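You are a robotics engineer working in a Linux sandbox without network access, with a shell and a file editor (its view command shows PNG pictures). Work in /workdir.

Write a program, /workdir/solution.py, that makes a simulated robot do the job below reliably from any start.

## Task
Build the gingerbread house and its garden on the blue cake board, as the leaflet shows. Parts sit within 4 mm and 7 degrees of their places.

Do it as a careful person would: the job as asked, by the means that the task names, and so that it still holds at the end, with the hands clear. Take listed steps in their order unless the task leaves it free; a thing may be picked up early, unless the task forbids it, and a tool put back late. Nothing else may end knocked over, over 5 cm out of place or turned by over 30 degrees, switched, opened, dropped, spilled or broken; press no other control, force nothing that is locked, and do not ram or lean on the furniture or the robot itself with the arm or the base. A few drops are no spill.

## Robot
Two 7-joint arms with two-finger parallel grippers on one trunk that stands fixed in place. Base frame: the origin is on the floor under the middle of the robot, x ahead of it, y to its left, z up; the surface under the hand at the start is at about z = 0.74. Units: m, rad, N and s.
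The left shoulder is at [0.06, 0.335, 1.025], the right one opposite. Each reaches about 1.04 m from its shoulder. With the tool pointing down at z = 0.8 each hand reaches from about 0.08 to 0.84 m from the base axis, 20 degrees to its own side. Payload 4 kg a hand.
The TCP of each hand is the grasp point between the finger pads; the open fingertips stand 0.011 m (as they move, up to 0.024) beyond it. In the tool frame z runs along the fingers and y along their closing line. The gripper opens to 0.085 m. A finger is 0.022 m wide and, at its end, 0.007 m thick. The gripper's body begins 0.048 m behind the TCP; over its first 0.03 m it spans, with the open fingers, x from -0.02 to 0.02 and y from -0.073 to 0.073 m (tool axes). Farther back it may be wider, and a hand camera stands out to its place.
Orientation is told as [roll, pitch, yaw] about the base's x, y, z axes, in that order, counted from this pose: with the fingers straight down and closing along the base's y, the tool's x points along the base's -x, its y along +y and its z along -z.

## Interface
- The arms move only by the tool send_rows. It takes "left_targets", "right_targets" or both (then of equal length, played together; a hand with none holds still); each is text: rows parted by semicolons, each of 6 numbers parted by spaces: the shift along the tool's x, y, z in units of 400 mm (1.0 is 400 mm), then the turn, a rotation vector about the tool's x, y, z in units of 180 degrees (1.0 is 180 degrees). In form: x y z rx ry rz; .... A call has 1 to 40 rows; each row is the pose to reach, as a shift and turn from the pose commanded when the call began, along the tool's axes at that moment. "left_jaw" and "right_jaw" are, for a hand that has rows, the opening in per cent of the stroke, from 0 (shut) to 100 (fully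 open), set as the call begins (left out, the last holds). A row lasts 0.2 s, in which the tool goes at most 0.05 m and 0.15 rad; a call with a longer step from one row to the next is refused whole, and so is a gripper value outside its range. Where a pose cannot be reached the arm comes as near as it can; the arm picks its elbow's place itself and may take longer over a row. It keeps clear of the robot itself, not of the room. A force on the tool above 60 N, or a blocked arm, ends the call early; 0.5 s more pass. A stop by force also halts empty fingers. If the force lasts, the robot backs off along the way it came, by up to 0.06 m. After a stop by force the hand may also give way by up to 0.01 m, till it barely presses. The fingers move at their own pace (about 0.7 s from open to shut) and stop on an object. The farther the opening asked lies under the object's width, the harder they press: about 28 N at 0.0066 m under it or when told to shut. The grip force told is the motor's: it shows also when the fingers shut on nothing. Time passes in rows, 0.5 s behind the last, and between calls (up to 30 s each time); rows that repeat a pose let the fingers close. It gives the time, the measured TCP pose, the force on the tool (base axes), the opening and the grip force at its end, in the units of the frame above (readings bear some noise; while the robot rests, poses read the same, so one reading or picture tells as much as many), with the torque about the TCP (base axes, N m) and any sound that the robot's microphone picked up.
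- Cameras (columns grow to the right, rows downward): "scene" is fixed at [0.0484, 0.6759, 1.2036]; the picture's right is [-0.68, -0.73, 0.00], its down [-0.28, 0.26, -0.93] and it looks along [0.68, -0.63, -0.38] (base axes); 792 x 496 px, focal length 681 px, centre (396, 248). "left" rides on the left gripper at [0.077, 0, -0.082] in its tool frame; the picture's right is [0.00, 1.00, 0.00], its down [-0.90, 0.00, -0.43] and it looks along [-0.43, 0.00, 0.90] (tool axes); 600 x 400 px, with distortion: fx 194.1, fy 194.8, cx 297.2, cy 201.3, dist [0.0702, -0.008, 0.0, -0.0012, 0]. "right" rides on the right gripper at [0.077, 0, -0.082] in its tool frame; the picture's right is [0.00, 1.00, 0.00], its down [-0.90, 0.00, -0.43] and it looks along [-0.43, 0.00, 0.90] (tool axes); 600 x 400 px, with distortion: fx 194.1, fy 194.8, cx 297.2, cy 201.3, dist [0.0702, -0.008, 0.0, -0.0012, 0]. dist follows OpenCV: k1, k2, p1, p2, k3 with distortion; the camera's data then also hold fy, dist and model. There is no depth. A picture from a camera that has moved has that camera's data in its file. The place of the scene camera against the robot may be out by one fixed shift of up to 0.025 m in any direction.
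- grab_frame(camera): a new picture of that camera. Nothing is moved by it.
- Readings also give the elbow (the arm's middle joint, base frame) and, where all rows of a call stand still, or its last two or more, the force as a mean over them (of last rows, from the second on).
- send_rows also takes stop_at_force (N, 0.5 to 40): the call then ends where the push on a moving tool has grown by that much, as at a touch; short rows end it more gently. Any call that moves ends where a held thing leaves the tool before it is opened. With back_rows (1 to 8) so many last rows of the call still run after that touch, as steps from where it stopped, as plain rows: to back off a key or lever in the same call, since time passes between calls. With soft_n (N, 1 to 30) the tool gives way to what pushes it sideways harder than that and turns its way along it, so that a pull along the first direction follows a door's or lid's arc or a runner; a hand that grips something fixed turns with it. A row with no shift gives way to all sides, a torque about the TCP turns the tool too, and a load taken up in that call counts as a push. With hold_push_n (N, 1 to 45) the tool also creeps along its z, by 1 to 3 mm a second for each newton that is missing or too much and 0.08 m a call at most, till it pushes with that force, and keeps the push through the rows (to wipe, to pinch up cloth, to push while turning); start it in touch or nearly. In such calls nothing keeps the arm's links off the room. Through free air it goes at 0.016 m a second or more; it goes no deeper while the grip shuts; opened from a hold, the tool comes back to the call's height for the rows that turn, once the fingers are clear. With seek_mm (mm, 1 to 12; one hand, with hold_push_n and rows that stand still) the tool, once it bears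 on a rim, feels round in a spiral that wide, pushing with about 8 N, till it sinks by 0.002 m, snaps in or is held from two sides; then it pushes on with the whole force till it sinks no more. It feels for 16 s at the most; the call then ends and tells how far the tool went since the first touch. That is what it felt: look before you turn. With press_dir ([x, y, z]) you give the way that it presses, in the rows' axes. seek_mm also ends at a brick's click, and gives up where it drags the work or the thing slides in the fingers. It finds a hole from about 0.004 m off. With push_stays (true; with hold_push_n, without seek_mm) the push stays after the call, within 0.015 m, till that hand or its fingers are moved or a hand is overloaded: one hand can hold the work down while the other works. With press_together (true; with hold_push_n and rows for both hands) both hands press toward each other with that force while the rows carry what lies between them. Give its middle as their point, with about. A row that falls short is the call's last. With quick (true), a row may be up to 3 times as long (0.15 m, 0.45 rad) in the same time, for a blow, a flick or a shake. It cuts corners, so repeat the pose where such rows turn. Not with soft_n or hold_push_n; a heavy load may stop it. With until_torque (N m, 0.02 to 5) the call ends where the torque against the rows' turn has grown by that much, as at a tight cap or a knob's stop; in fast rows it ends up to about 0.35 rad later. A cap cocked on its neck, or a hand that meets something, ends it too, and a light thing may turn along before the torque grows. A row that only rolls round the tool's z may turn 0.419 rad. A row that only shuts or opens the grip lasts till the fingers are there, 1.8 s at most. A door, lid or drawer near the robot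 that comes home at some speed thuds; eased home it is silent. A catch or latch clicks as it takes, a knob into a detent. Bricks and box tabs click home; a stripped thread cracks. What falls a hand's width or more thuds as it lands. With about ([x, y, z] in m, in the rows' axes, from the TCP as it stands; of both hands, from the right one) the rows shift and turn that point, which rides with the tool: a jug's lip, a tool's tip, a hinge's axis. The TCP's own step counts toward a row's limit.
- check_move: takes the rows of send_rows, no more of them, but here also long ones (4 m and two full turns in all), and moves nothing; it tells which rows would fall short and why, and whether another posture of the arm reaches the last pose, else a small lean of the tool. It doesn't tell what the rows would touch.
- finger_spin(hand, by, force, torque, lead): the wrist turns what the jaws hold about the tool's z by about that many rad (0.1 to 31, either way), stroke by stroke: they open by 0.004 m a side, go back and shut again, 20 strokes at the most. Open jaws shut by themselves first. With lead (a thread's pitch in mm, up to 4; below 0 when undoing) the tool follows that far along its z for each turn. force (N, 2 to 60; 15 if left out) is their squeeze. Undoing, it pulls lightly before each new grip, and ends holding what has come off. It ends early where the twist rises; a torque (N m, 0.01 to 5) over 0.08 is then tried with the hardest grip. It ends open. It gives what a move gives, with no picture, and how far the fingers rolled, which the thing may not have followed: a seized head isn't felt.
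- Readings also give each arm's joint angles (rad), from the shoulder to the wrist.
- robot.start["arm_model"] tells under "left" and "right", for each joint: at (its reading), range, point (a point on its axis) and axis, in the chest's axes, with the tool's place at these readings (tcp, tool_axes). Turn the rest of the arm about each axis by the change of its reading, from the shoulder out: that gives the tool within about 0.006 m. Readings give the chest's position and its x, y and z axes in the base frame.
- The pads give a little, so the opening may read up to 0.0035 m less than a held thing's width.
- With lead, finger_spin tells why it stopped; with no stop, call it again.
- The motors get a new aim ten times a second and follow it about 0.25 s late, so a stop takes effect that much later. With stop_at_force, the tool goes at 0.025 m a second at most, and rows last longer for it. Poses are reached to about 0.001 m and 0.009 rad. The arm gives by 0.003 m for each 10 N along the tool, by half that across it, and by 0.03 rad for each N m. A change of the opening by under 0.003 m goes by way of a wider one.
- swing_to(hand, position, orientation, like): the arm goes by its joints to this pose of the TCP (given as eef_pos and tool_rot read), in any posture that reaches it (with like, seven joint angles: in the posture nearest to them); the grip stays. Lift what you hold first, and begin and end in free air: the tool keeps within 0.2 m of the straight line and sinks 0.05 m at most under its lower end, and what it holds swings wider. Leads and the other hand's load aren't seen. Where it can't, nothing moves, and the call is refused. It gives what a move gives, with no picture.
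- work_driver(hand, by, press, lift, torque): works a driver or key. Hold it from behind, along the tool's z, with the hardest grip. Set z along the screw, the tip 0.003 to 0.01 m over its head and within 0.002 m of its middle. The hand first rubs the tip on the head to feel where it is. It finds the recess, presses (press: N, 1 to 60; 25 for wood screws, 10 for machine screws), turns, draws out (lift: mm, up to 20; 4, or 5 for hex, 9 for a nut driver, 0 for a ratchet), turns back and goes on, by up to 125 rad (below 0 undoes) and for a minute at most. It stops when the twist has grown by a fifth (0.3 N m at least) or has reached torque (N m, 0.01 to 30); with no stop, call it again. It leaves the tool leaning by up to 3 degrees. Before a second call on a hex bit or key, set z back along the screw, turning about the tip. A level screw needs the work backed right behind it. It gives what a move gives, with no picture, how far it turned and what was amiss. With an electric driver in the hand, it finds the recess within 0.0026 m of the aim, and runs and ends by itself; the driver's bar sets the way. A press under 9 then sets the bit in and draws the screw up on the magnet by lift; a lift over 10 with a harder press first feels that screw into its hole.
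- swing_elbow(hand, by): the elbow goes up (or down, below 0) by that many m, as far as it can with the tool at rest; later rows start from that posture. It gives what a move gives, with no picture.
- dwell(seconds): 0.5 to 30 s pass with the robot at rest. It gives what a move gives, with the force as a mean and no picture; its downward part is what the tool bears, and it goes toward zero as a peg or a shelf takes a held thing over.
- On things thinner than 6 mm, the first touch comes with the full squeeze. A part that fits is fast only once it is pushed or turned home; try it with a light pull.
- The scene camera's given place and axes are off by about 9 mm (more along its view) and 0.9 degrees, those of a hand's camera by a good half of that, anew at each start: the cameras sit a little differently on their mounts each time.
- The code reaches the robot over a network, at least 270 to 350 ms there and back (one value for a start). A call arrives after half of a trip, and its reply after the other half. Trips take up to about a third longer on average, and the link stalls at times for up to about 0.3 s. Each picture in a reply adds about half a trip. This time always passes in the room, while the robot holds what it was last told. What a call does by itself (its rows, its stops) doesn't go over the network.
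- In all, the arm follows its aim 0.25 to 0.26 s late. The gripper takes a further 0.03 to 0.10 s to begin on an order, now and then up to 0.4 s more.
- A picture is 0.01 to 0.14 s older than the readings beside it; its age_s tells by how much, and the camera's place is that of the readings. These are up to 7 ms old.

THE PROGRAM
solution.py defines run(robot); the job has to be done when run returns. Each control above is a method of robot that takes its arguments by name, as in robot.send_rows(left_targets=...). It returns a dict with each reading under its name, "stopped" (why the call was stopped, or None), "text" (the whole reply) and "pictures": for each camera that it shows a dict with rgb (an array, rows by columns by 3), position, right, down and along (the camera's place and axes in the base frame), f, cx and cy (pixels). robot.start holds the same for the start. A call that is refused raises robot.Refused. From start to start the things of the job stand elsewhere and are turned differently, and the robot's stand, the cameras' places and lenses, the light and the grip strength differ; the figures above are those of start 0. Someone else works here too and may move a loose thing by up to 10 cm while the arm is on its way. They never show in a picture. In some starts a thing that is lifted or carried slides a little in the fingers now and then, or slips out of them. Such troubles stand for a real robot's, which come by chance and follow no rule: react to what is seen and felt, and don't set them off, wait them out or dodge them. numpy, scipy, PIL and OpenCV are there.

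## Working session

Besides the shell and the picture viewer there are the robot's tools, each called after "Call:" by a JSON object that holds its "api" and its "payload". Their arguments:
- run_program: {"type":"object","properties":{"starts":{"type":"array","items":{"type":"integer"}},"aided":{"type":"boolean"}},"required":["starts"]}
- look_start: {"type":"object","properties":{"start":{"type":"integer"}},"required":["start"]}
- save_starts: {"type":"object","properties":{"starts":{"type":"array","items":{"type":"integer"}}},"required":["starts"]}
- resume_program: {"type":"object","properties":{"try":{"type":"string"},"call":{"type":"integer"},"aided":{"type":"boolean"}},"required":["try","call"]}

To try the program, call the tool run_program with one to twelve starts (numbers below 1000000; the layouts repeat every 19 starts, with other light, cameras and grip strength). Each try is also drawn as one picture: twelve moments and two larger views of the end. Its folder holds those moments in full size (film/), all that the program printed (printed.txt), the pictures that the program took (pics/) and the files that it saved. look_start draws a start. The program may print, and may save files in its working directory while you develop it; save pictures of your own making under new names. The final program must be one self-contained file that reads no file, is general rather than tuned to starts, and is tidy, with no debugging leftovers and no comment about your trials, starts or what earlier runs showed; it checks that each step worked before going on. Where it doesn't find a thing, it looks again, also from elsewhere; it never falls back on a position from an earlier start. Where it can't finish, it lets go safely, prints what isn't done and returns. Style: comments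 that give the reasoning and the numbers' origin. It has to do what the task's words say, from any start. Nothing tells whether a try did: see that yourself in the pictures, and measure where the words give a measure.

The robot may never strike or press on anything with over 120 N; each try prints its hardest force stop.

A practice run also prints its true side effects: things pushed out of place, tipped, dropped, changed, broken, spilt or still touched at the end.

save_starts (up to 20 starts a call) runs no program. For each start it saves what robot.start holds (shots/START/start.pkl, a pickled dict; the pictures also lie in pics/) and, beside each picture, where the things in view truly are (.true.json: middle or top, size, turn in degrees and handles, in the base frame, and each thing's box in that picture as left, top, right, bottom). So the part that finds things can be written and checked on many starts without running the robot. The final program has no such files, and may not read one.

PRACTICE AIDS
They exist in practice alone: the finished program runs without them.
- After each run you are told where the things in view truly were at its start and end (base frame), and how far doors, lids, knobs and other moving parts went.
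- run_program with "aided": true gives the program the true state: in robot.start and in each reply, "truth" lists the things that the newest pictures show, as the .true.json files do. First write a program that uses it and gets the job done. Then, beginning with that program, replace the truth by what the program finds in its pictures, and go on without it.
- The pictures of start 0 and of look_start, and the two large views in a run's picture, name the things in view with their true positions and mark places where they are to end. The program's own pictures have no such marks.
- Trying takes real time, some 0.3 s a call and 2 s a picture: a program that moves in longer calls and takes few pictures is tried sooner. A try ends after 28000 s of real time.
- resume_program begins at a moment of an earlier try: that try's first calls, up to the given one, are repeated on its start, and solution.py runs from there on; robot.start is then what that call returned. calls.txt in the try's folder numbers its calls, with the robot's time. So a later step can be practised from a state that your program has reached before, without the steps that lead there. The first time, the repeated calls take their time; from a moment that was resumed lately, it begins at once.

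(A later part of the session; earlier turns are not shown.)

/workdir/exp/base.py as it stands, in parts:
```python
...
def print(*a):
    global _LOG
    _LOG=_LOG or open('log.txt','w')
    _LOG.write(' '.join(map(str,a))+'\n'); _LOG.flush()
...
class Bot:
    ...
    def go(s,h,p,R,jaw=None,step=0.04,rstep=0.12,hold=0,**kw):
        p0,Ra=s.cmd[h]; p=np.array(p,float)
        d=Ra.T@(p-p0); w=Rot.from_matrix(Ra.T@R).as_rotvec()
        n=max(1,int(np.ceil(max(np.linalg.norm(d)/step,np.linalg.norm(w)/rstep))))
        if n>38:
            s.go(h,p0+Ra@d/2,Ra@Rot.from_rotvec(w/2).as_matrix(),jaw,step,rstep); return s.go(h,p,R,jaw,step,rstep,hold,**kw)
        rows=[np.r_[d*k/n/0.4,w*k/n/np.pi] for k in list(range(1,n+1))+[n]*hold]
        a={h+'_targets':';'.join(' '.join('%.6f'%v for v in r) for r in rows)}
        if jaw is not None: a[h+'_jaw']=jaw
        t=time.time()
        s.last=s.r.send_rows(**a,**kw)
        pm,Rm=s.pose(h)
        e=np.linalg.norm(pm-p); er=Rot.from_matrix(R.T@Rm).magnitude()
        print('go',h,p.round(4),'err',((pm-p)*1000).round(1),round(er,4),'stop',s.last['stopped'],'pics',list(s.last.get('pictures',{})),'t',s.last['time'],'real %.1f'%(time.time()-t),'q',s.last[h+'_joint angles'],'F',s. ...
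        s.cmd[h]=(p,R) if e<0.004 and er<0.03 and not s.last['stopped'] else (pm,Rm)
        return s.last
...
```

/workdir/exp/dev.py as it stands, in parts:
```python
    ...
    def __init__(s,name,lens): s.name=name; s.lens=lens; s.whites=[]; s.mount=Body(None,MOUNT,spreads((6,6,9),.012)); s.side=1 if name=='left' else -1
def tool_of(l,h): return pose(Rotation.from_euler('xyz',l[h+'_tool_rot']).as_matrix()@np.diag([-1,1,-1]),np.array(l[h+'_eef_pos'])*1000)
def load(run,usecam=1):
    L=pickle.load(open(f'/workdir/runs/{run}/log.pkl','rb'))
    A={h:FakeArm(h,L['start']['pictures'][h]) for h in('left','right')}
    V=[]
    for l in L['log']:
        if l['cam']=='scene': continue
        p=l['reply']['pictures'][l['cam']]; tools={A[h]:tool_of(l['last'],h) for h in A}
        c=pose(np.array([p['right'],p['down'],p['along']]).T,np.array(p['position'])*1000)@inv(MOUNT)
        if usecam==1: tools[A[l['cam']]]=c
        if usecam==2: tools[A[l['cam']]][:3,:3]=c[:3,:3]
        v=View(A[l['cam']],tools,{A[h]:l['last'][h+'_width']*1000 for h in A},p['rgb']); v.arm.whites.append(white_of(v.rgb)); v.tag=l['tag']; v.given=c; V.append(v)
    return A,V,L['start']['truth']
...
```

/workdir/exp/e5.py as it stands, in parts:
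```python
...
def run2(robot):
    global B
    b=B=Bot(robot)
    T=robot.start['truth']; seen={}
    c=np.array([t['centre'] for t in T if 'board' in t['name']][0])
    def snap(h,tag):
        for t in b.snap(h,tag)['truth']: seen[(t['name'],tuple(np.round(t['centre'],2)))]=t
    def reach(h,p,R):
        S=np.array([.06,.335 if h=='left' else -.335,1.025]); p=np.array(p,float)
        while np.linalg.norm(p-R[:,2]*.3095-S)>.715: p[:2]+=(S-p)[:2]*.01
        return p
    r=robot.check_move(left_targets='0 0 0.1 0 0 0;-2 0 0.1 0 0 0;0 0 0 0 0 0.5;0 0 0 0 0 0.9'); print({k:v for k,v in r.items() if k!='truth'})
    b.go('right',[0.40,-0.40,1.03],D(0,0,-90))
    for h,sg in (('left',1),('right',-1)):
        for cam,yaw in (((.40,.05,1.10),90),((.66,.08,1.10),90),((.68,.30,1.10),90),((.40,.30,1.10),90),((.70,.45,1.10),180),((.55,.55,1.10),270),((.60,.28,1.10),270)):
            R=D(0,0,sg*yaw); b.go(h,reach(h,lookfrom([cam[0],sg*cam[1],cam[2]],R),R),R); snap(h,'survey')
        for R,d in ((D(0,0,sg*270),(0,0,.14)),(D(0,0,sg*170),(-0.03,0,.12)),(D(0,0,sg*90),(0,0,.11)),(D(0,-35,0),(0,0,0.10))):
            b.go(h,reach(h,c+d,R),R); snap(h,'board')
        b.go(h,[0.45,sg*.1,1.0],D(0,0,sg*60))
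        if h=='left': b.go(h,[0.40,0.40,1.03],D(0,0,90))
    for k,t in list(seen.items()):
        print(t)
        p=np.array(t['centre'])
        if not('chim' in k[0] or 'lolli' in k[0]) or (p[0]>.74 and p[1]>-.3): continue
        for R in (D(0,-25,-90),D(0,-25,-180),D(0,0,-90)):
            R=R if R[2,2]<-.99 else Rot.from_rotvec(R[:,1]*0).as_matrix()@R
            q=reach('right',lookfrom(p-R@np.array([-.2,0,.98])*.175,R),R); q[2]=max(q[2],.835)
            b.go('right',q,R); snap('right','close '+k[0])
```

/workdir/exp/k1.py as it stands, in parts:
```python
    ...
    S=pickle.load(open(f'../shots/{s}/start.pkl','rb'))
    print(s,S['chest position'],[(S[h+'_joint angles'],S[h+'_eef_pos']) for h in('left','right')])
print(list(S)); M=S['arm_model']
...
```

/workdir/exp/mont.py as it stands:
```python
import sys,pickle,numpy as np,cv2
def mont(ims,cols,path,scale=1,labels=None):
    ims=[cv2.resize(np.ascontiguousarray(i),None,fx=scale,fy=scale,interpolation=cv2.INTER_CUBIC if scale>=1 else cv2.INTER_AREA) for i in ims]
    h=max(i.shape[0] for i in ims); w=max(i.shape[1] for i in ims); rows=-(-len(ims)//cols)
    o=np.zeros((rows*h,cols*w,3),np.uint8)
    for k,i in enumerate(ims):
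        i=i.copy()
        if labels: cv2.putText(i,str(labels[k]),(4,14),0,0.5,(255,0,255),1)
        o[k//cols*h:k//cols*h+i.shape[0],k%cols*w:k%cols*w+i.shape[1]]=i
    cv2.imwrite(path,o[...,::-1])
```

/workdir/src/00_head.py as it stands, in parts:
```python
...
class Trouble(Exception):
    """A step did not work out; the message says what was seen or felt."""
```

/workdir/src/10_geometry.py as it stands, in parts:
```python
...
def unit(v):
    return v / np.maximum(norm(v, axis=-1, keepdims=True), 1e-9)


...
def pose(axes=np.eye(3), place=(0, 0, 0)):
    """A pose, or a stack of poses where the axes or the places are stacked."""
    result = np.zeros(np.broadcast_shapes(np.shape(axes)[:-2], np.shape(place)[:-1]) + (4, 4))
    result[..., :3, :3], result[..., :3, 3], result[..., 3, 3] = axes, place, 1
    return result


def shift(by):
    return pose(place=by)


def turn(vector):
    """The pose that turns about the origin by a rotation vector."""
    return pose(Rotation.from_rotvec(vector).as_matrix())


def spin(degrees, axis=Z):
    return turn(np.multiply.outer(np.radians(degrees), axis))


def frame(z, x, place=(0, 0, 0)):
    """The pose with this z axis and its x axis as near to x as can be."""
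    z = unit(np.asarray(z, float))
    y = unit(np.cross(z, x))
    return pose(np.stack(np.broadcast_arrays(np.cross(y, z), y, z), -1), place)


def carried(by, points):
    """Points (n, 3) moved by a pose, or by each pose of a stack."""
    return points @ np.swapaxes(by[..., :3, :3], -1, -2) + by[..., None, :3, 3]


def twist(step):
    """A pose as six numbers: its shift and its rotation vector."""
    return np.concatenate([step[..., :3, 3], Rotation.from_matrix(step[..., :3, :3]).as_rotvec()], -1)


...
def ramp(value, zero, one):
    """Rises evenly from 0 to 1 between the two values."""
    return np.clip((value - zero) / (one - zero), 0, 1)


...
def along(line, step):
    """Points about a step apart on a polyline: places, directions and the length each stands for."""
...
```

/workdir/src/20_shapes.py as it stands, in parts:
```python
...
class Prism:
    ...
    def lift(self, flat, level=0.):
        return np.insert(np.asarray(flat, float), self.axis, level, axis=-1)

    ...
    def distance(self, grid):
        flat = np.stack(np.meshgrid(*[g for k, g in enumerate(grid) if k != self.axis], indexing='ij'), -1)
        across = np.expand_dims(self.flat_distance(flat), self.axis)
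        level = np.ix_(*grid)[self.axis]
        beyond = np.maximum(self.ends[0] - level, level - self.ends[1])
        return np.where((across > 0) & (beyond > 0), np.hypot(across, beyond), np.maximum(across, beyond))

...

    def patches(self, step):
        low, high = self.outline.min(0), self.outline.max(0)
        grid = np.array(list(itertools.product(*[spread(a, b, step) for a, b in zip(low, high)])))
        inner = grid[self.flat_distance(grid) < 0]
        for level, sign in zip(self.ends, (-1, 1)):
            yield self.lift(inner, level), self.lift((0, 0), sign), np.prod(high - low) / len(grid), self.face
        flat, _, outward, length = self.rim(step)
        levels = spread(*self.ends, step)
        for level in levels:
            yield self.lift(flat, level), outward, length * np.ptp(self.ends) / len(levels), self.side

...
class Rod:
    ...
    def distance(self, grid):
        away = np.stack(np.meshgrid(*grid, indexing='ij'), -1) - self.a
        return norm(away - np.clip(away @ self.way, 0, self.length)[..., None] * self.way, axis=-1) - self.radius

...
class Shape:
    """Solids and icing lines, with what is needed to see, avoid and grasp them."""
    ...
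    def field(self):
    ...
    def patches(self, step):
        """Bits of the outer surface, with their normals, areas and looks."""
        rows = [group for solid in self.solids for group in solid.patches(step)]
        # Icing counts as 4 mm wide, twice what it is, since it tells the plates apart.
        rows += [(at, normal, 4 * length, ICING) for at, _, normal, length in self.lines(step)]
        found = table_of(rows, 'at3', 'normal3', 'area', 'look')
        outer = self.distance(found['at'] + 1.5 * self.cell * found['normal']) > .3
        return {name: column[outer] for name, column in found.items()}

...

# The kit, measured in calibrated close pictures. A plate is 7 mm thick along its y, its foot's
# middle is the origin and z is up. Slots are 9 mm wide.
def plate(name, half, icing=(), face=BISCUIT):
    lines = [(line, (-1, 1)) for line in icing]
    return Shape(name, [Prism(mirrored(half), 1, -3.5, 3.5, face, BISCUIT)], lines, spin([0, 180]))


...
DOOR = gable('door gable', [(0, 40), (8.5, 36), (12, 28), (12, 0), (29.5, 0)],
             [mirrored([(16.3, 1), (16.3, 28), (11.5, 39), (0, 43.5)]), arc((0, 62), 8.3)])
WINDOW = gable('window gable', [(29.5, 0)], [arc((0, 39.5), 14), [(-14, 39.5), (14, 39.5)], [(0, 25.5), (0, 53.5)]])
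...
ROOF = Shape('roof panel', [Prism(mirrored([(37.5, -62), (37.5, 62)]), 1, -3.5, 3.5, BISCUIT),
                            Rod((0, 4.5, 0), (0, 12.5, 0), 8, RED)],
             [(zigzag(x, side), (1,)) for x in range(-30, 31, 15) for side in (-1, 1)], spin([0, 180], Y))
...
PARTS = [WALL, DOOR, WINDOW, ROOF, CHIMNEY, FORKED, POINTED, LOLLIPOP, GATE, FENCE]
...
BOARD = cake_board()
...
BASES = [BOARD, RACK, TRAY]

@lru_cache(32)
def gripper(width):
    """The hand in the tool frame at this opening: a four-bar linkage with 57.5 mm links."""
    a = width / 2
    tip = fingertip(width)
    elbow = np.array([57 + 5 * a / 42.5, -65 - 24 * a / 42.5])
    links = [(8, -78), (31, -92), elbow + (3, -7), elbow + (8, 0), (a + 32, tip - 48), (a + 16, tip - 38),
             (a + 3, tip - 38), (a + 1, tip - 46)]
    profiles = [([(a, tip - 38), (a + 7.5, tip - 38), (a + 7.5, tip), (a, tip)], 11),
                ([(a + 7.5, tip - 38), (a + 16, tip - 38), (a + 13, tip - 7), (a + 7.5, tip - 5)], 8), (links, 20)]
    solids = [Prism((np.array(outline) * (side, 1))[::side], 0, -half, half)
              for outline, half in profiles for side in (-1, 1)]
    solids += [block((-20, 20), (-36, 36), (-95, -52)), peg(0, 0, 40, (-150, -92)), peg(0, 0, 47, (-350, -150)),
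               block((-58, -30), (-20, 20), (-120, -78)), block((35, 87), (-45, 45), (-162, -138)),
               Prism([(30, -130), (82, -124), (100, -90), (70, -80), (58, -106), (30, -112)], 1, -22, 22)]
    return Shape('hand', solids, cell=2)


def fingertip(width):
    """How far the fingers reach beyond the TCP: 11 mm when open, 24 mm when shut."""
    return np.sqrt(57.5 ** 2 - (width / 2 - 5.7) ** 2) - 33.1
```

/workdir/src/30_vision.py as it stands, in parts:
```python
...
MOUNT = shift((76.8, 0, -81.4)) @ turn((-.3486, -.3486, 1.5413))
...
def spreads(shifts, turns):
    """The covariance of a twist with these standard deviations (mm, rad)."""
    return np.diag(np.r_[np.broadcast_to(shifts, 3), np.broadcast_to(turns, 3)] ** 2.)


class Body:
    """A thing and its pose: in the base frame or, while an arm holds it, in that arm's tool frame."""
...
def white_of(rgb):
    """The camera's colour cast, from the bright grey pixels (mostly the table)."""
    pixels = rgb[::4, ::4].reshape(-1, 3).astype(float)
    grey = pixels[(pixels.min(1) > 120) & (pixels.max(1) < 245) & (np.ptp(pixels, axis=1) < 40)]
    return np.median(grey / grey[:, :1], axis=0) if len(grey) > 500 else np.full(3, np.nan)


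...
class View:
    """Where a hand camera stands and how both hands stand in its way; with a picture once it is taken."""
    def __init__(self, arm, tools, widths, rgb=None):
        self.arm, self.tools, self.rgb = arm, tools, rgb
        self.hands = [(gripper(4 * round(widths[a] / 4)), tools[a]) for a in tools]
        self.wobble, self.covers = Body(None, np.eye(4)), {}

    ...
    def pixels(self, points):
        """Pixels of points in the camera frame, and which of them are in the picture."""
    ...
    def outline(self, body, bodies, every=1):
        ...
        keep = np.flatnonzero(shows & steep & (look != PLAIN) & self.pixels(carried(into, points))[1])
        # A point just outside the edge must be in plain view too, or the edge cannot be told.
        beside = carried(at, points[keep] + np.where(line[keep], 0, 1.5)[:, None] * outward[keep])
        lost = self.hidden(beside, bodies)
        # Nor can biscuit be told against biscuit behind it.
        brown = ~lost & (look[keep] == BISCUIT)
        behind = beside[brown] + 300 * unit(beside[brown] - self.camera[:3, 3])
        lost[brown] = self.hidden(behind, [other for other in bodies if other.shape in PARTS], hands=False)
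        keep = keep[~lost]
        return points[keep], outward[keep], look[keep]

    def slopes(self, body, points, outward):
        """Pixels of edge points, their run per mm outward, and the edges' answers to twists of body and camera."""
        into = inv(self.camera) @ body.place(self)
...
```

```bash
cd /workdir; cat > src/50_arm.py <<'E'

# ---------------------------------------------------------------------------------------- arms

UPPER, FORE, WRIST = 420.8, 314.3, 309.5    # shoulder to elbow to wrist to TCP, from the arm model
REACH = 724                                 # farthest wrist, 11 mm short of the straight arm
DOWN = np.diag([-1., 1., -1.])              # the tool's axes at roll, pitch and yaw 0


def gap(shape, poses, things, table=-np.inf, every=1):
    """For each pose, the shape's least distance from the table and the things (pairs of shape and pose)."""
    skin = shape.skin[::every].astype(np.float32)
    least = np.minimum(Shape.FAR, (poses[:, 2, :3] @ skin.T).min(1) + poses[:, 2, 3] - table)
    for other, at in things:
        into = inv(at) @ poses
        corners = carried(into, shape.keys)
        near = np.flatnonzero((least > 0) & (corners.min(1) < other.box[1] + Shape.FAR).all(1)
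                              & (corners.max(1) > other.box[0] - Shape.FAR).all(1))
        if len(near):
            least[near] = np.minimum(least[near], other.distance(carried(into[near].astype(np.float32), skin)).min(1))
    return least


def sweep(a, b, step, swing, rounds=0):
    """Poses in a straight line from a (left out) to b: the tool leans the shortest way and rolls about its z."""
    across = np.cross(a[:3, 2], b[:3, 2])
    lean = unit(across) * np.arctan2(norm(across), a[:3, 2] @ b[:3, 2])
    rest = inv(turn(lean) @ a) @ b
    roll = np.arctan2(rest[1, 0], rest[0, 0]) + 2 * np.pi * rounds
    way = b[:3, 3] - a[:3, 3]
    count = int(max(norm(way) / step, (norm(lean) + abs(roll)) / swing)) + 1
    shares = np.linspace(0, 1, count + 1)[1:, None]
    return shift(a[:3, 3] + shares * way) @ turn(shares * lean) @ pose(a[:3, :3]) @ turn(shares * roll * Z)


class Arm:
    """One arm with its gripper and camera, and what it holds."""

    def __init__(self, robot, name):
        self.robot, self.name, self.side = robot, name, 1 if name == 'left' else -1
        self.shoulder = 1000 * np.array(robot.start['chest position']) + (60, 335 * self.side, 0)
        self.lens, self.whites = robot.start['pictures'][name], []
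        self.mount = Body(None, MOUNT, spreads((6, 6, 9), .012))
        self.held, self.other, self.bias = None, None, np.zeros(3)
        self.read(robot.start)

    def read(self, reply):
        axes = Rotation.from_euler('xyz', reply[self.name + '_tool_rot']).as_matrix() @ DOWN
        self.tool = pose(axes, 1000 * np.array(reply[self.name + '_eef_pos']) + self.bias)
        self.width = 1000 * reply[self.name + '_width']
        self.joints = np.array(reply[self.name + '_joint angles'])
        self.elbow = 1000 * np.array(reply[self.name + '_elbow'])

    def picture(self):
        shot = self.robot.grab_frame(camera=self.name)['pictures'][self.name]
        tool = pose(np.c_[shot['right'], shot['down'], shot['along']], 1000 * np.array(shot['position'])) @ inv(MOUNT)
        # The camera's pose is told more finely than the tool's, whose reading is up to 1 mm beside it.
        self.bias, self.tool = self.bias + tool[:3, 3] - self.tool[:3, 3], tool
        self.whites.append(white_of(shot['rgb']))
        return self.view(tool, shot['rgb'])

    def view(self, tool, rgb=None):
        arms = self, self.other
        return View(self, dict(zip(arms, (tool, self.other.tool))), {arm: arm.width for arm in arms}, rgb)

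    # What the arm can reach. All plans are made for the posture with the elbow at its highest.

    def bones(self, tools):
        """Elbow and wrist for tool poses."""
        wrist = tools[..., :3, 3] - WRIST * tools[..., :3, 2]
        line, length = unit(wrist - self.shoulder), norm(wrist - self.shoulder, axis=-1, keepdims=True)
        ahead = np.minimum((UPPER ** 2 - FORE ** 2 + length ** 2) / (2 * length), UPPER)
        return self.shoulder + ahead * line + np.sqrt(UPPER ** 2 - ahead ** 2) * unit(Z - line[..., 2:] * line), wrist

    def posture(self, tools):
        """For tool poses: the wrist's distance from the shoulder and the angles of the last three joints."""
        elbow, wrist = self.bones(tools)
        x, y, z = np.moveaxis(tools[..., :3, :3], -1, 0)
        fore, left = unit(wrist - elbow), unit(np.cross(Z, wrist - self.shoulder))
        hinge = np.cross(z, fore)
        return (np.where(wrist[..., 0] > 170, norm(wrist - self.shoulder, axis=-1), np.inf),    # clear of the trunk
                self.side * np.arctan2(dot(z, left), dot(z, np.cross(left, fore))),
                np.arccos(np.clip(dot(z, fore), -1, 1)), self.side * np.arctan2(dot(hinge, x), dot(hinge, y)))

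    def strain(self, tools):
        """How awkward tool poses are: about 1 near a joint's end or at a lean of 45 degrees, infinite out of reach."""
        length, twirl, bend, roll = self.posture(tools)
        lean = np.arccos(np.clip(-tools[..., 2, 2], -1, 1))
        able = (length > 280) & (length < REACH) & (abs(twirl) < 2.4) & (bend > .22) & (bend < 1.92) & (abs(roll) < 2.85)
        return np.where(able & (lean < 1.5), (lean / .8) ** 2 + .7 * ramp(length, 690, REACH) + ramp(length, 360, 280)
                        + ramp(bend, .45, .22) + .5 * ramp(abs(roll), 2.5, 2.85), np.inf)

    def spine(self, tools):
        """Middles of balls, 50 mm in radius, that cover the forearm and the wrist; the last two lie in the hand."""
        elbow, wrist = (point[..., None, :] for point in self.bones(tools))
        return np.concatenate([elbow + np.linspace(0, .8, 5)[:, None] * (wrist - elbow),
                               carried(tools, np.outer((-WRIST, -250, -190, -120, -50), Z))], -2)

    def between(self, tools, others):
        """For each tool pose, the least room between the two arms' links, with the other at any of these poses."""
        apart = norm(self.spine(tools)[:, :, None, None] - self.other.spine(others), axis=-1) - 100
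        apart[:, -2:, :, -2:] = np.inf
        return apart.min((1, 2, 3))

    def room(self, tools, things, table, every=1):
        """For each tool pose, the least distance of hand and load from the things and the other arm."""
        things = things + self.other.load(self.other.tool)
        least = self.between(tools, self.other.tool[None]) - 20
        for shape, at in self.load(tools):
            least = np.minimum(least, gap(shape, at, things, table, every))
        return least

    def load(self, tools):
        """The hand and what it holds, as pairs of shape and pose."""
        return [(gripper(self.width), tools)] + ([(self.held.shape, tools @ self.held.pose)] if self.held else [])

    def route(self, goal, things, table):
        """A free way to the goal as lists of row poses, one for each leg; None if none is found."""
        start = self.tool
        margin = min(12, *(self.room(np.array([start, goal]), things, table) - 1.5))

        def raised(at, level):
            return self.within(shift((level - at[2, 3]) * Z) @ at)

        def corners():
            top = max(start[2, 3], goal[2, 3])
            yield start, goal
            for level in top + np.array([0, 40, 90, 160]):
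                yield start, raised(start, level), raised(goal, level), goal
            for _ in range(40):
                level = top + RANDOM.uniform(0, 120)
                place = (start + goal)[:3, 3] / 2 + RANDOM.uniform((-150, -150, 0), (50, 150, 150))
                via = raised(frame(-Z + RANDOM.normal(0, .3, 3), RANDOM.normal(size=3), place), max(level, place[2]))
                yield start, raised(start, level), via, raised(goal, level), goal

        for stops in corners():
            legs, roll = [], self.joints[6]
            for a, b in zip(stops, stops[1:]):
                # The last joint cannot go all the way round, so of the two ways to roll only one is open.
                for rounds in (0, 1, -1):
                    leg = self.within(sweep(a, b, 17, .065, rounds))
                    length, twirl, bend, rolls = self.posture(leg)
                    rolls = np.unwrap(np.r_[roll, rolls])[1:]
                    if abs(rolls[-1]) < np.pi:
                        break
                roll = rolls[-1]
                if not np.all((length > 265) & (length < np.inf) & (abs(twirl) < 2.7) & (bend > .17) & (bend < 1.97)):
                    break
                legs.append(leg)
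            else:
                if all(self.room(leg, things, table, every).min() >= margin for every in (7, 1) for leg in legs):
                    return [leg[(len(leg) - 1) % 2::2] for leg in legs]
        return None

    def within(self, tools):
        """The poses, drawn toward the shoulder where they are out of reach."""
        line = self.bones(tools)[1] - self.shoulder
        return shift(-unit(line) * np.maximum(norm(line, axis=-1, keepdims=True) - REACH - 3, 0)) @ tools

    # Moving. Rows count from the measured pose, so that no error is carried along.

    def rows(self, poses):
        numbers = twist(inv(self.tool) @ np.array(poses)) / np.repeat((400, np.pi), 3)
        return {self.name + '_targets': ';'.join(' '.join(f'{n:.6f}' for n in row) for row in numbers)}

    def call(self, control, **arguments):
        """Runs a control of the robot; returns whether a force stopped it."""
        try:
            reply = getattr(self.robot, control)(**arguments)
        except self.robot.Refused as refusal:
            raise Trouble(f'the {self.name} arm refused a move: {refusal}')
        self.read(reply)
        self.other.read(reply)
        if 'left the tool' in (reply['stopped'] or ''):
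            raise Trouble(f'what the {self.name} hand held has left it')
        return reply['stopped'] is not None

    def lift_elbow(self):
        """Left to itself the elbow wanders aside as the tool rolls."""
        highest = self.bones(self.tool)[0]
        if norm(self.elbow - highest) > .35 * norm(np.cross(highest - self.shoulder, unit(self.bones(self.tool)[1] - self.shoulder))) + 10:
            self.call('swing_elbow', hand=self.name, by=highest[2] - self.elbow[2])

    def travel(self, legs):
        """Follows a route, ten rows at a time. The arm lags and cuts corners, so it lingers at each."""
        poses = [at for leg in legs for at in (*leg, leg[-1])][:-1]
        for part in np.array_split(poses, -(-len(poses) // 10)):
            self.lift_elbow()
            if self.robot.check_move(**self.rows(part))[self.name + ' hand would fall short']:
                raise Trouble(f'the {self.name} arm cannot follow its route')
            if self.call('send_rows', **self.rows(part)) or norm((self.tool - part[-1])[:3, 3]) > 10:
                raise Trouble(f'the {self.name} arm was held up on its way')
        self.lift_elbow()

    def line(self, goal, step=15, **options):
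        """Goes straight to the goal, so many mm a row; returns whether a force stopped it."""
        poses = sweep(self.tool, goal, step, .1)
        return any(self.call('send_rows', **self.rows(part), **options)
                   for part in np.array_split(poses, -(-len(poses) // 40)))

    def settle(self, goal):
        """A long move lands up to 1.5 mm off, a short one within 0.5 mm."""
        for _ in range(3):
            error = twist(inv(self.tool) @ goal)
            if norm(error[:3]) + 100 * norm(error[3:]) > .8 and self.line(goal, 8):
                raise Trouble(f'the {self.name} hand met something')

    def jaws(self, width):
        if not width or abs(width - self.width) > 1.5:
            self.call('send_rows', **self.rows([self.tool]), **{self.name + '_jaw': min(width / .85, 100)})
E
python - <<'E'
p='/workdir/src/20_shapes.py'; s=open(p).read()
s=s.replace('''@lru_cache(32)
def gripper(width):
    """The hand in the tool frame at this opening: a four-bar linkage with 57.5 mm links."""
''','''def gripper(width):
    """The hand in the tool frame at about this opening."""
    return linkage(4 * max(round(width / 4), 0))


@lru_cache(None)
def linkage(width):
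    """Each finger hangs on a four-bar linkage with 57.5 mm links; behind are the body, the wrist and the cameras."""
''')
s=s.replace("""    return Shape('hand', solids, cell=2)
""","""    hand = Shape('hand', solids, cell=2)
    hand.skin = hand.skin[(hand.skin[:, 2] > -100) | (np.arange(len(hand.skin)) % 3 == 0)]      # the wrist is smooth
    return hand
""")
open(p,'w').write(s)
p='/workdir/src/30_vision.py'; s=open(p).read()
s=s.replace("gripper(4 * round(widths[a] / 4))","gripper(widths[a])")
s=s.replace("""        keep = keep[~lost]
        return points""","""        keep = keep[~lost]
        if self.rgb is not None:    # black pixels are a hand's, where its model falls short
            u, v = (self.pixels(carried(into, points[keep]))[0].T + .5).astype(int)
            keep = keep[self.rgb[v, u].max(-1) > 40]
        return points""")
open(p,'w').write(s)
E
grep -m2 "fall short" runs/007_start1/log.txt | cut -c1-900; cd exp; python - <<'E'
from dev import *
t=time.time(); g=gripper(16); print(time.time()-t,len(g.skin),g.field.shape,[(s.name,len(s.skin)) for s in PARTS],time.time()-t); print([s.field.shape for s in BASES],time.time()-t)
P=shift(RANDOM.normal(size=(200,3))*30+(0,0,50))@pose(DOWN); t=time.time(); gap(g,P,[(BOARD,np.eye(4))]); print((time.time()-t)/200)
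E
```

```text
{'stopped': None, 'text': 'left hand would fall short: row 2, 3, 4 (row 2: joint 4, 7 at its end (1 is at the shoulder); short by 0.522 m and 0.0 rad; another posture of the arm reaches the last pose)', 'left hand would fall short': 'row 2, 3, 4 (row 2: joint 4, 7 at its end (1 is at the shoulder); short by 0.522 m and 0.0 rad; another posture of the arm reaches the last pose)', 'pictures': {}}
0.17025494575500488 2876 (95, 82, 204) [('wall', 670), ('door gable', 770), ('window gable', 766), ('roof panel', 846), ('chimney', 298), ('forked tree half', 325), ('pointed tree half', 392), ('lollipop', 91), ('gate', 195), ('fence', 346)] 0.8883049488067627
[(326, 226, 57), (281, 290, 47), (281, 339, 57)] 2.485691785812378
0.0001451432704925537
```

```bash
cd /workdir; sed -i "s/\[self.name + ' hand would fall short'\]:/.get(self.name + ' hand would fall short', '').startswith('row'):/" src/50_arm.py
cat > src/60_grasps.py <<'E'

# -------------------------------------------------------------------------------------- grasps

BACK = shift((0, 0, -45))       # a hand comes to a grasp, and leaves it, from this far behind


def opening(width):
    """How far the fingers open to take or leave a thing: 4.5 mm or more on each side, where they can."""
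    return min(4 * np.ceil((width + 9) / 4), 84)


def pinch(shape, tips):
    """What shutting does with the fingertips' middle at these poses: the tool's poses, the widths and the costs."""
    patches = shape.patches(2.5)
    x, y, z = np.moveaxis(carried(inv(tips).astype(np.float32), patches['at'].astype(np.float32)), -1, 0)
    under = (abs(x) < 9.5) & (z > -36) & (z < -.5)      # the pads, 22 by 37.5 mm, less a margin
    around = (abs(x) < 13.5) & (z < 2)
    ends, wider, middles, radii, square = [], [], [], [], []
    for side in (1, -1):
        end = np.where(under, side * y, -99).max(1)
        touch = under & (side * y > end[:, None] - .6)
        touch = touch / np.maximum(touch.sum(1, keepdims=True), 1)
        middle = np.c_[dot(touch, x), dot(touch, z)]
        ends.append(end)
        wider.append(np.where(around, side * y, -99).max(1) - end)
        middles.append(middle)
        radii.append(np.sqrt(np.maximum(dot(touch, x * x + z * z) - dot(middle, middle), 0)))
        square.append(side * dot(unit(touch @ patches['normal']), tips[:, :3, 1]))
    width, middle = np.sum(ends, 0), np.mean(middles, 0)
    radius, square, wider = np.min(radii, 0), np.min(square, 0), np.sum(wider, 0)
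    centre = carried(inv(tips), np.average(patches['at'], 0, patches['area'])[None])[:, 0, ::2]
    # The two contacts must face each other, within 26 degrees of square, and nothing may reach the links or the body.
    holds = ((width > 5) & (width < 78) & (square > .9) & (wider < 4)
             & (norm(middles[0] - middles[1], axis=1) < np.sum(radii, 0) + 1.5)
             & ~((abs(x) < 24) & (z < -35) | (z < -70)).any(1))
    cost = (5 / (radius + 2) + 20 * (1 - square) + wider / 2 + norm(middle - centre, axis=1) / 40 + width / 70
            + abs(middle[:, 0]) / 6 + 1.5 * ramp(middle[:, 1], -7, -2) + ramp(middle[:, 1], -16, -30))
    width = np.clip(width, 0, 85)
    tools = tips @ shift(np.c_[0 * width, (ends[0] - ends[1]) / 2, -fingertip(width)])
    return tools[holds], width[holds], cost[holds]


@lru_cache(None)
def grasps(shape):
    """All grasps of a shape: the tool's poses in its frame, the widths, and costs that are 0 for the surest.

    Each bit of the surface is tried under a pad, from all round and at several depths.
    """
    patches = shape.patches(6.5)
    at, normal = patches['at'][patches['look'] != ICING], patches['normal'][patches['look'] != ICING]
    faces, rims = normal[:, 1] > .999, abs(normal[:, 1]) < .001
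    lines = [(at[faces], normal[faces], (12,)), (at[abs(normal[:, 1]) < .999], normal[abs(normal[:, 1]) < .999], (2.7, 7, 13))]
    if shape in (DOOR, WINDOW):     # a gable that lies flat has no parallel edges near enough; foot and slope serve
        foot = rims & (at[:, 2] < 1)
        lines += [(at[foot], carried(spin(angle, Y), normal[foot]), (2.7,)) for angle in (-22.5, 22.5)]
    tips = []
    for places, normals, depths in lines:
        # The fingers lie along the normal's frame's y; turn 0 and its quarters are square to a plate.
        closing = frame(normals, np.where(abs(normals[:, 1:2]) > .99, Z, Y), places) @ spin(90, X)
        tips += [(closing[:, None] @ spin(np.arange(0, 360, 15), Y) @ shift(depth * Z)).reshape(-1, 4, 4) for depth in depths]
    tips = np.concatenate(tips)
    tools, widths, costs = map(np.concatenate, zip(*[pinch(shape, part) for part in np.array_split(tips, len(tips) // 200)]))
    # The two sides of a grasp find it twice.
    kept = np.unique(np.c_[tools[:, :3, 3] / 3, tools[:, :3, 2] * 20, abs(tools[:, :3, 1]) * 20].round(), axis=0, return_index=True)[1]
    return (np.concatenate([tools[kept], tools[kept] @ spin(180)]), np.tile(widths[kept], 2),
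            np.tile(costs[kept] - costs.min(), 2))


class Site:
    """A part where it lies or where it is to go, and what each grasp of it costs an arm there."""

    def __init__(self, arm, shape, poses, things, table, holds=None):
        self.arm, self.shape, self.poses, self.things, self.table = arm, shape, poses, things, table
        self.grips, self.widths = holds or grasps(shape)[:2]
        self.lift = shift(headroom(shape, poses[0], things, table, 12) * Z)
        self.tools = poses[:, None] @ self.grips
        self.strain = np.max([arm.strain(at) for at in (self.tools, self.tools @ BACK, self.lift @ self.tools)], 0)
        self.least = self.strain.min(0)
        self.known = {}

    def cost(self, k):
        """The cost of a grasp, with how tight it is there, and the part's pose that has this cost."""
        if k not in self.known:
            costs = [(self.strain[twin, k] + self.tightness(self.tools[twin, k], self.widths[k]), twin)
                     for twin in np.argsort(self.strain[:, k])[:8] if self.strain[twin, k] < np.inf]
            self.known[k] = min(costs, default=(np.inf, 0))
        return self.known[k][0], self.poses[self.known[k][1]]

    def tightness(self, tool, width):
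        wide, shut = gripper(opening(width)), gripper(width)
        if gap(wide, tool[None], self.things, self.table, 5)[0] < 0:
            return np.inf
        shares = np.array([.3, .6, 1])[:, None]
        least = np.inf
        for hand, tools in ((wide, tool @ shift(np.r_[[[0]], shares] * BACK[:3, 3])),
                            (shut, shift(np.r_[[[0]], shares] * self.lift[:3, 3]) @ tool)):
            least = min(least, gap(hand, tools, self.things, self.table).min())
            if least < .1:
                return np.inf
        return 4 * ramp(least, 5, 0) + ramp(least, 12, 4)


def headroom(shape, at, things, table, margin):
    """How far the shape must rise from this pose to be so far from everything."""
    lifts = np.arange(4, 150, 2.)
    return lifts[np.argmax(np.r_[gap(shape, shift(np.outer(lifts, Z)) @ at, things, table)[:-1] >= margin, True])]


def cheapest(own, sites, count=1, patience=1500):
    """The grasps that cost least at all of the sites together, as pairs of cost and number."""
    bounds = own + sum(site.least for site in sites)
    found = []
    # The first are tried in order; after that every tenth will do, since neighbours are much alike.
    order = np.argsort(bounds)
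    for k in np.r_[order[:300], order[300:900:2], order[900::max(1, int(np.isfinite(bounds).sum()) // patience)]]:
        if bounds[k] >= (found[-1][0] if len(found) == count else np.inf):
            break
        total = own[k]
        for site in sites:
            total += site.cost(k)[0] if total < np.inf else 0
        if total < np.inf:
            found = sorted(found + [(total, k)])[:count]
    return found
E
cat > exp/g2.py <<'E'
from dev import *
for s in PARTS:
    t=time.time(); G,W,C=grasps(s); k=C.argmin()
    print(s.name,len(G),'t %.1f'%(time.time()-t),dict(zip(*[x.tolist() for x in np.unique((W/5).round().astype(int)*5,return_counts=True)])),np.percentile(C,[10,50,90]),'best',G[k,:3,3],G[k,:3,2],W[k].round(1))
E
cd exp; python g2.py
```

```text
wall 3724 t 2.9 {5: 1012, 10: 364, 55: 2348} [0.62 1.46 2.6 ] best [-0.13 -0.    3.6 ] [-0.26  0.    0.97] 8.0
door gable 1460 t 3.0 {5: 500, 10: 596, 50: 40, 60: 44, 65: 280} [0.35 0.9  4.68] best [-28.65   0.    57.75] [ 0.71 -0.   -0.71] 8.0
window gable 1356 t 3.2 {5: 664, 10: 496, 50: 40, 60: 44, 65: 32, 70: 32, 75: 48} [0.42 0.87 7.44] best [ 0.    0.   10.49] [-0.  0.  1.] 8.0
roof panel 3224 t 4.1 {5: 76, 10: 1572, 15: 4, 50: 32, 75: 1540} [0.48 1.1  2.56] best [-33.82   0.25   9.73] [ 0.97 -0.   -0.26] 7.5
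chimney 4276 t 0.8 {10: 640, 20: 76, 25: 1608, 40: 888, 45: 1064} [0.75 1.52 2.94] best [-8.48  0.   27.62] [ 0.97 -0.   -0.26] 24.0
forked tree half 2650 t 0.5 {5: 848, 25: 6, 30: 42, 35: 228, 45: 68, 50: 16, 55: 610, 65: 832} [0.4  2.03 4.37] best [-18.58   0.    22.4 ] [ 1. -0.  0.] 7.0
pointed tree half 1896 t 0.8 {5: 936, 20: 96, 45: 28, 55: 836} [0.59 2.83 4.28] best [-12.36   0.    36.93] [ 1. -0.  0.] 7.0
lollipop 4644 t 0.2 {5: 1184, 20: 94, 25: 3366} [0.5  1.22 2.46] best [ 0.   -0.   10.62] [-0.  0.  1.] 5.5
gate 2534 t 0.2 {5: 900, 40: 606, 45: 580, 50: 448} [0.26 1.31 3.3 ] best [-15.69   0.    22.5 ] [ 1. -0.  0.] 7.0
fence 2072 t 0.5 {10: 940, 35: 1104, 45: 28} [0.41 1.22 2.89] best [0.13 0.   3.05] [ 0.26 -0.    0.97] 8.0
```

```bash
cd /workdir; python - <<'E'
p='src/60_grasps.py'; s=open(p).read()
a=s.index("    patches = shape.patches(6.5)"); b=s.index("    tips = np.concatenate(tips)")
s=s[:a]+'''    patches = shape.patches(6.5, icing=False)
    at, normal = patches['at'], patches['normal']
    faces, others = normal[:, 1] > .999, abs(normal[:, 1]) < .999
    lines = [(at[faces], normal[faces], [12 * Z]), (at[others], normal[others], [2.7 * Z, 7 * Z, 13 * Z])]
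    if shape in (DOOR, WINDOW):     # a gable that lies flat has no parallel edges near enough; foot and slope serve
        foot = others & (at[:, 2] < 1)
        lines += [(at[foot], carried(spin(angle, Y), normal[foot]), [2.7 * Z]) for angle in (-22.5, 22.5)]
    if shape is ROOF:               # the knob is short, so a leaning hand takes it with a corner of its pads
        lines.append((shape.solids[1].b, spin(np.arange(0, 180, 15), Y)[:, :3, 0], [(x, 0, z) for x in (-5, 0, 5) for z in (3, 4.5, 6)]))
    tips = []
    for places, normals, offsets in lines:
        # The tool's y lies along the normal; its turns about that begin square to a plate.
        closing = frame(normals, np.where(abs(normals[:, 1:2]) > .99, Z, Y), places) @ spin(90, X)
        tips += [(closing[:, None] @ spin(np.arange(0, 360, 15), Y) @ shift(offset)).reshape(-1, 4, 4) for offset in offsets]
'''+s[b:]
s=s.replace("patches = shape.patches(2.5)","patches = shape.patches(2.5, icing=False)")
s=s.replace("""    kept = np.unique(np.c_[tools[:, :3, 3] / 3, tools[:, :3, 2] * 20, abs(tools[:, :3, 1]) * 20].round(), axis=0, return_index=True)[1]
""","""    closing = tools[:, :3, 1] * np.sign(tools[:, :3, 1] @ (1, .7, .3))[:, None]
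    kept = np.unique(np.c_[tools[:, :3, 3], 20 * tools[:, :3, 2], 20 * closing].round(), axis=0, return_index=True)[1]
""")
open(p,'w').write(s)
p='src/20_shapes.py'; s=open(p).read()
s=s.replace("def patches(self, step):\n        \"\"\"Bits","def patches(self, step, icing=True):\n        \"\"\"Bits").replace("for at, _, normal, length in self.lines(step)]\n        found","for at, _, normal, length in self.lines(step) if icing]\n        found")
open(p,'w').write(s)
E
cd exp; cat >> g2.py <<'E'
G,W,C=grasps(ROOF); k=np.abs(W-16)<2
for tilt in (0,15,30,45,60): 
    m=k&(np.abs(np.degrees(np.arccos(np.clip(-G[:,1,2],-1,1)))-tilt)<7); print(tilt,m.sum(),np.sort(C[m])[:3],np.unique((G[m,1,3]+G[m,1,2]*fingertip(16)).round(1))[:6])
E
python g2.py
```

```text
wall 4232 t 2.8 {5: 1376, 55: 2856} [0.6  1.54 2.71] best [-0.13 -0.    3.62] [-0.26  0.    0.97] 7.0
door gable 1460 t 2.4 {5: 1096, 50: 40, 60: 44, 65: 280} [0.36 0.84 4.66] best [-22.     0.    64.27] [ 0.71 -0.   -0.71] 7.0
window gable 1356 t 2.7 {5: 1160, 50: 40, 60: 44, 65: 32, 70: 32, 75: 48} [0.35 0.8  7.39] best [ 0.    0.   10.51] [-0.  0.  1.] 7.0
roof panel 3768 t 5.4 {5: 1648, 15: 428, 50: 32, 75: 1652, 80: 8} [0.49 1.25 2.67] best [-33.81   0.     9.72] [ 0.97 -0.   -0.26] 7.0
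chimney 4720 t 0.8 {10: 656, 20: 76, 25: 1732, 40: 1048, 45: 1208} [0.76 1.49 2.88] best [-8.48  0.   27.62] [ 0.97 -0.   -0.26] 24.0
forked tree half 2828 t 0.4 {5: 848, 25: 6, 30: 48, 35: 244, 45: 68, 50: 16, 55: 638, 65: 960} [0.4  2.07 4.37] best [-18.58   0.    22.4 ] [ 1. -0.  0.] 7.0
pointed tree half 1960 t 0.7 {5: 936, 20: 104, 45: 28, 55: 892} [0.6  2.94 4.28] best [-12.36   0.    36.93] [ 1. -0.  0.] 7.0
lollipop 4690 t 0.3 {5: 1226, 20: 94, 25: 3370} [0.5  1.19 2.46] best [ 0.   -0.   10.62] [-0.  0.  1.] 5.5
gate 2616 t 0.2 {5: 900, 40: 628, 45: 620, 50: 468} [0.27 1.33 3.31] best [-15.69   0.    22.5 ] [ 1. -0.  0.] 7.0
fence 2218 t 0.6 {5: 940, 35: 1250, 45: 28} [0.48 1.29 2.98] best [-0.13 -0.    3.06] [-0.26  0.    0.97] 7.0
0 226 [0.92 0.92 0.96] [5.8 6.5 8.  9.5 9.8]
15 146 [1.78 1.78 1.78] [ 9.4  9.5  9.6  9.9 10.9]
30 48 [2.61 2.61 2.61] [12.4]
45 8 [2.64 2.64 2.65] [13.9]
60 0 [] []
```

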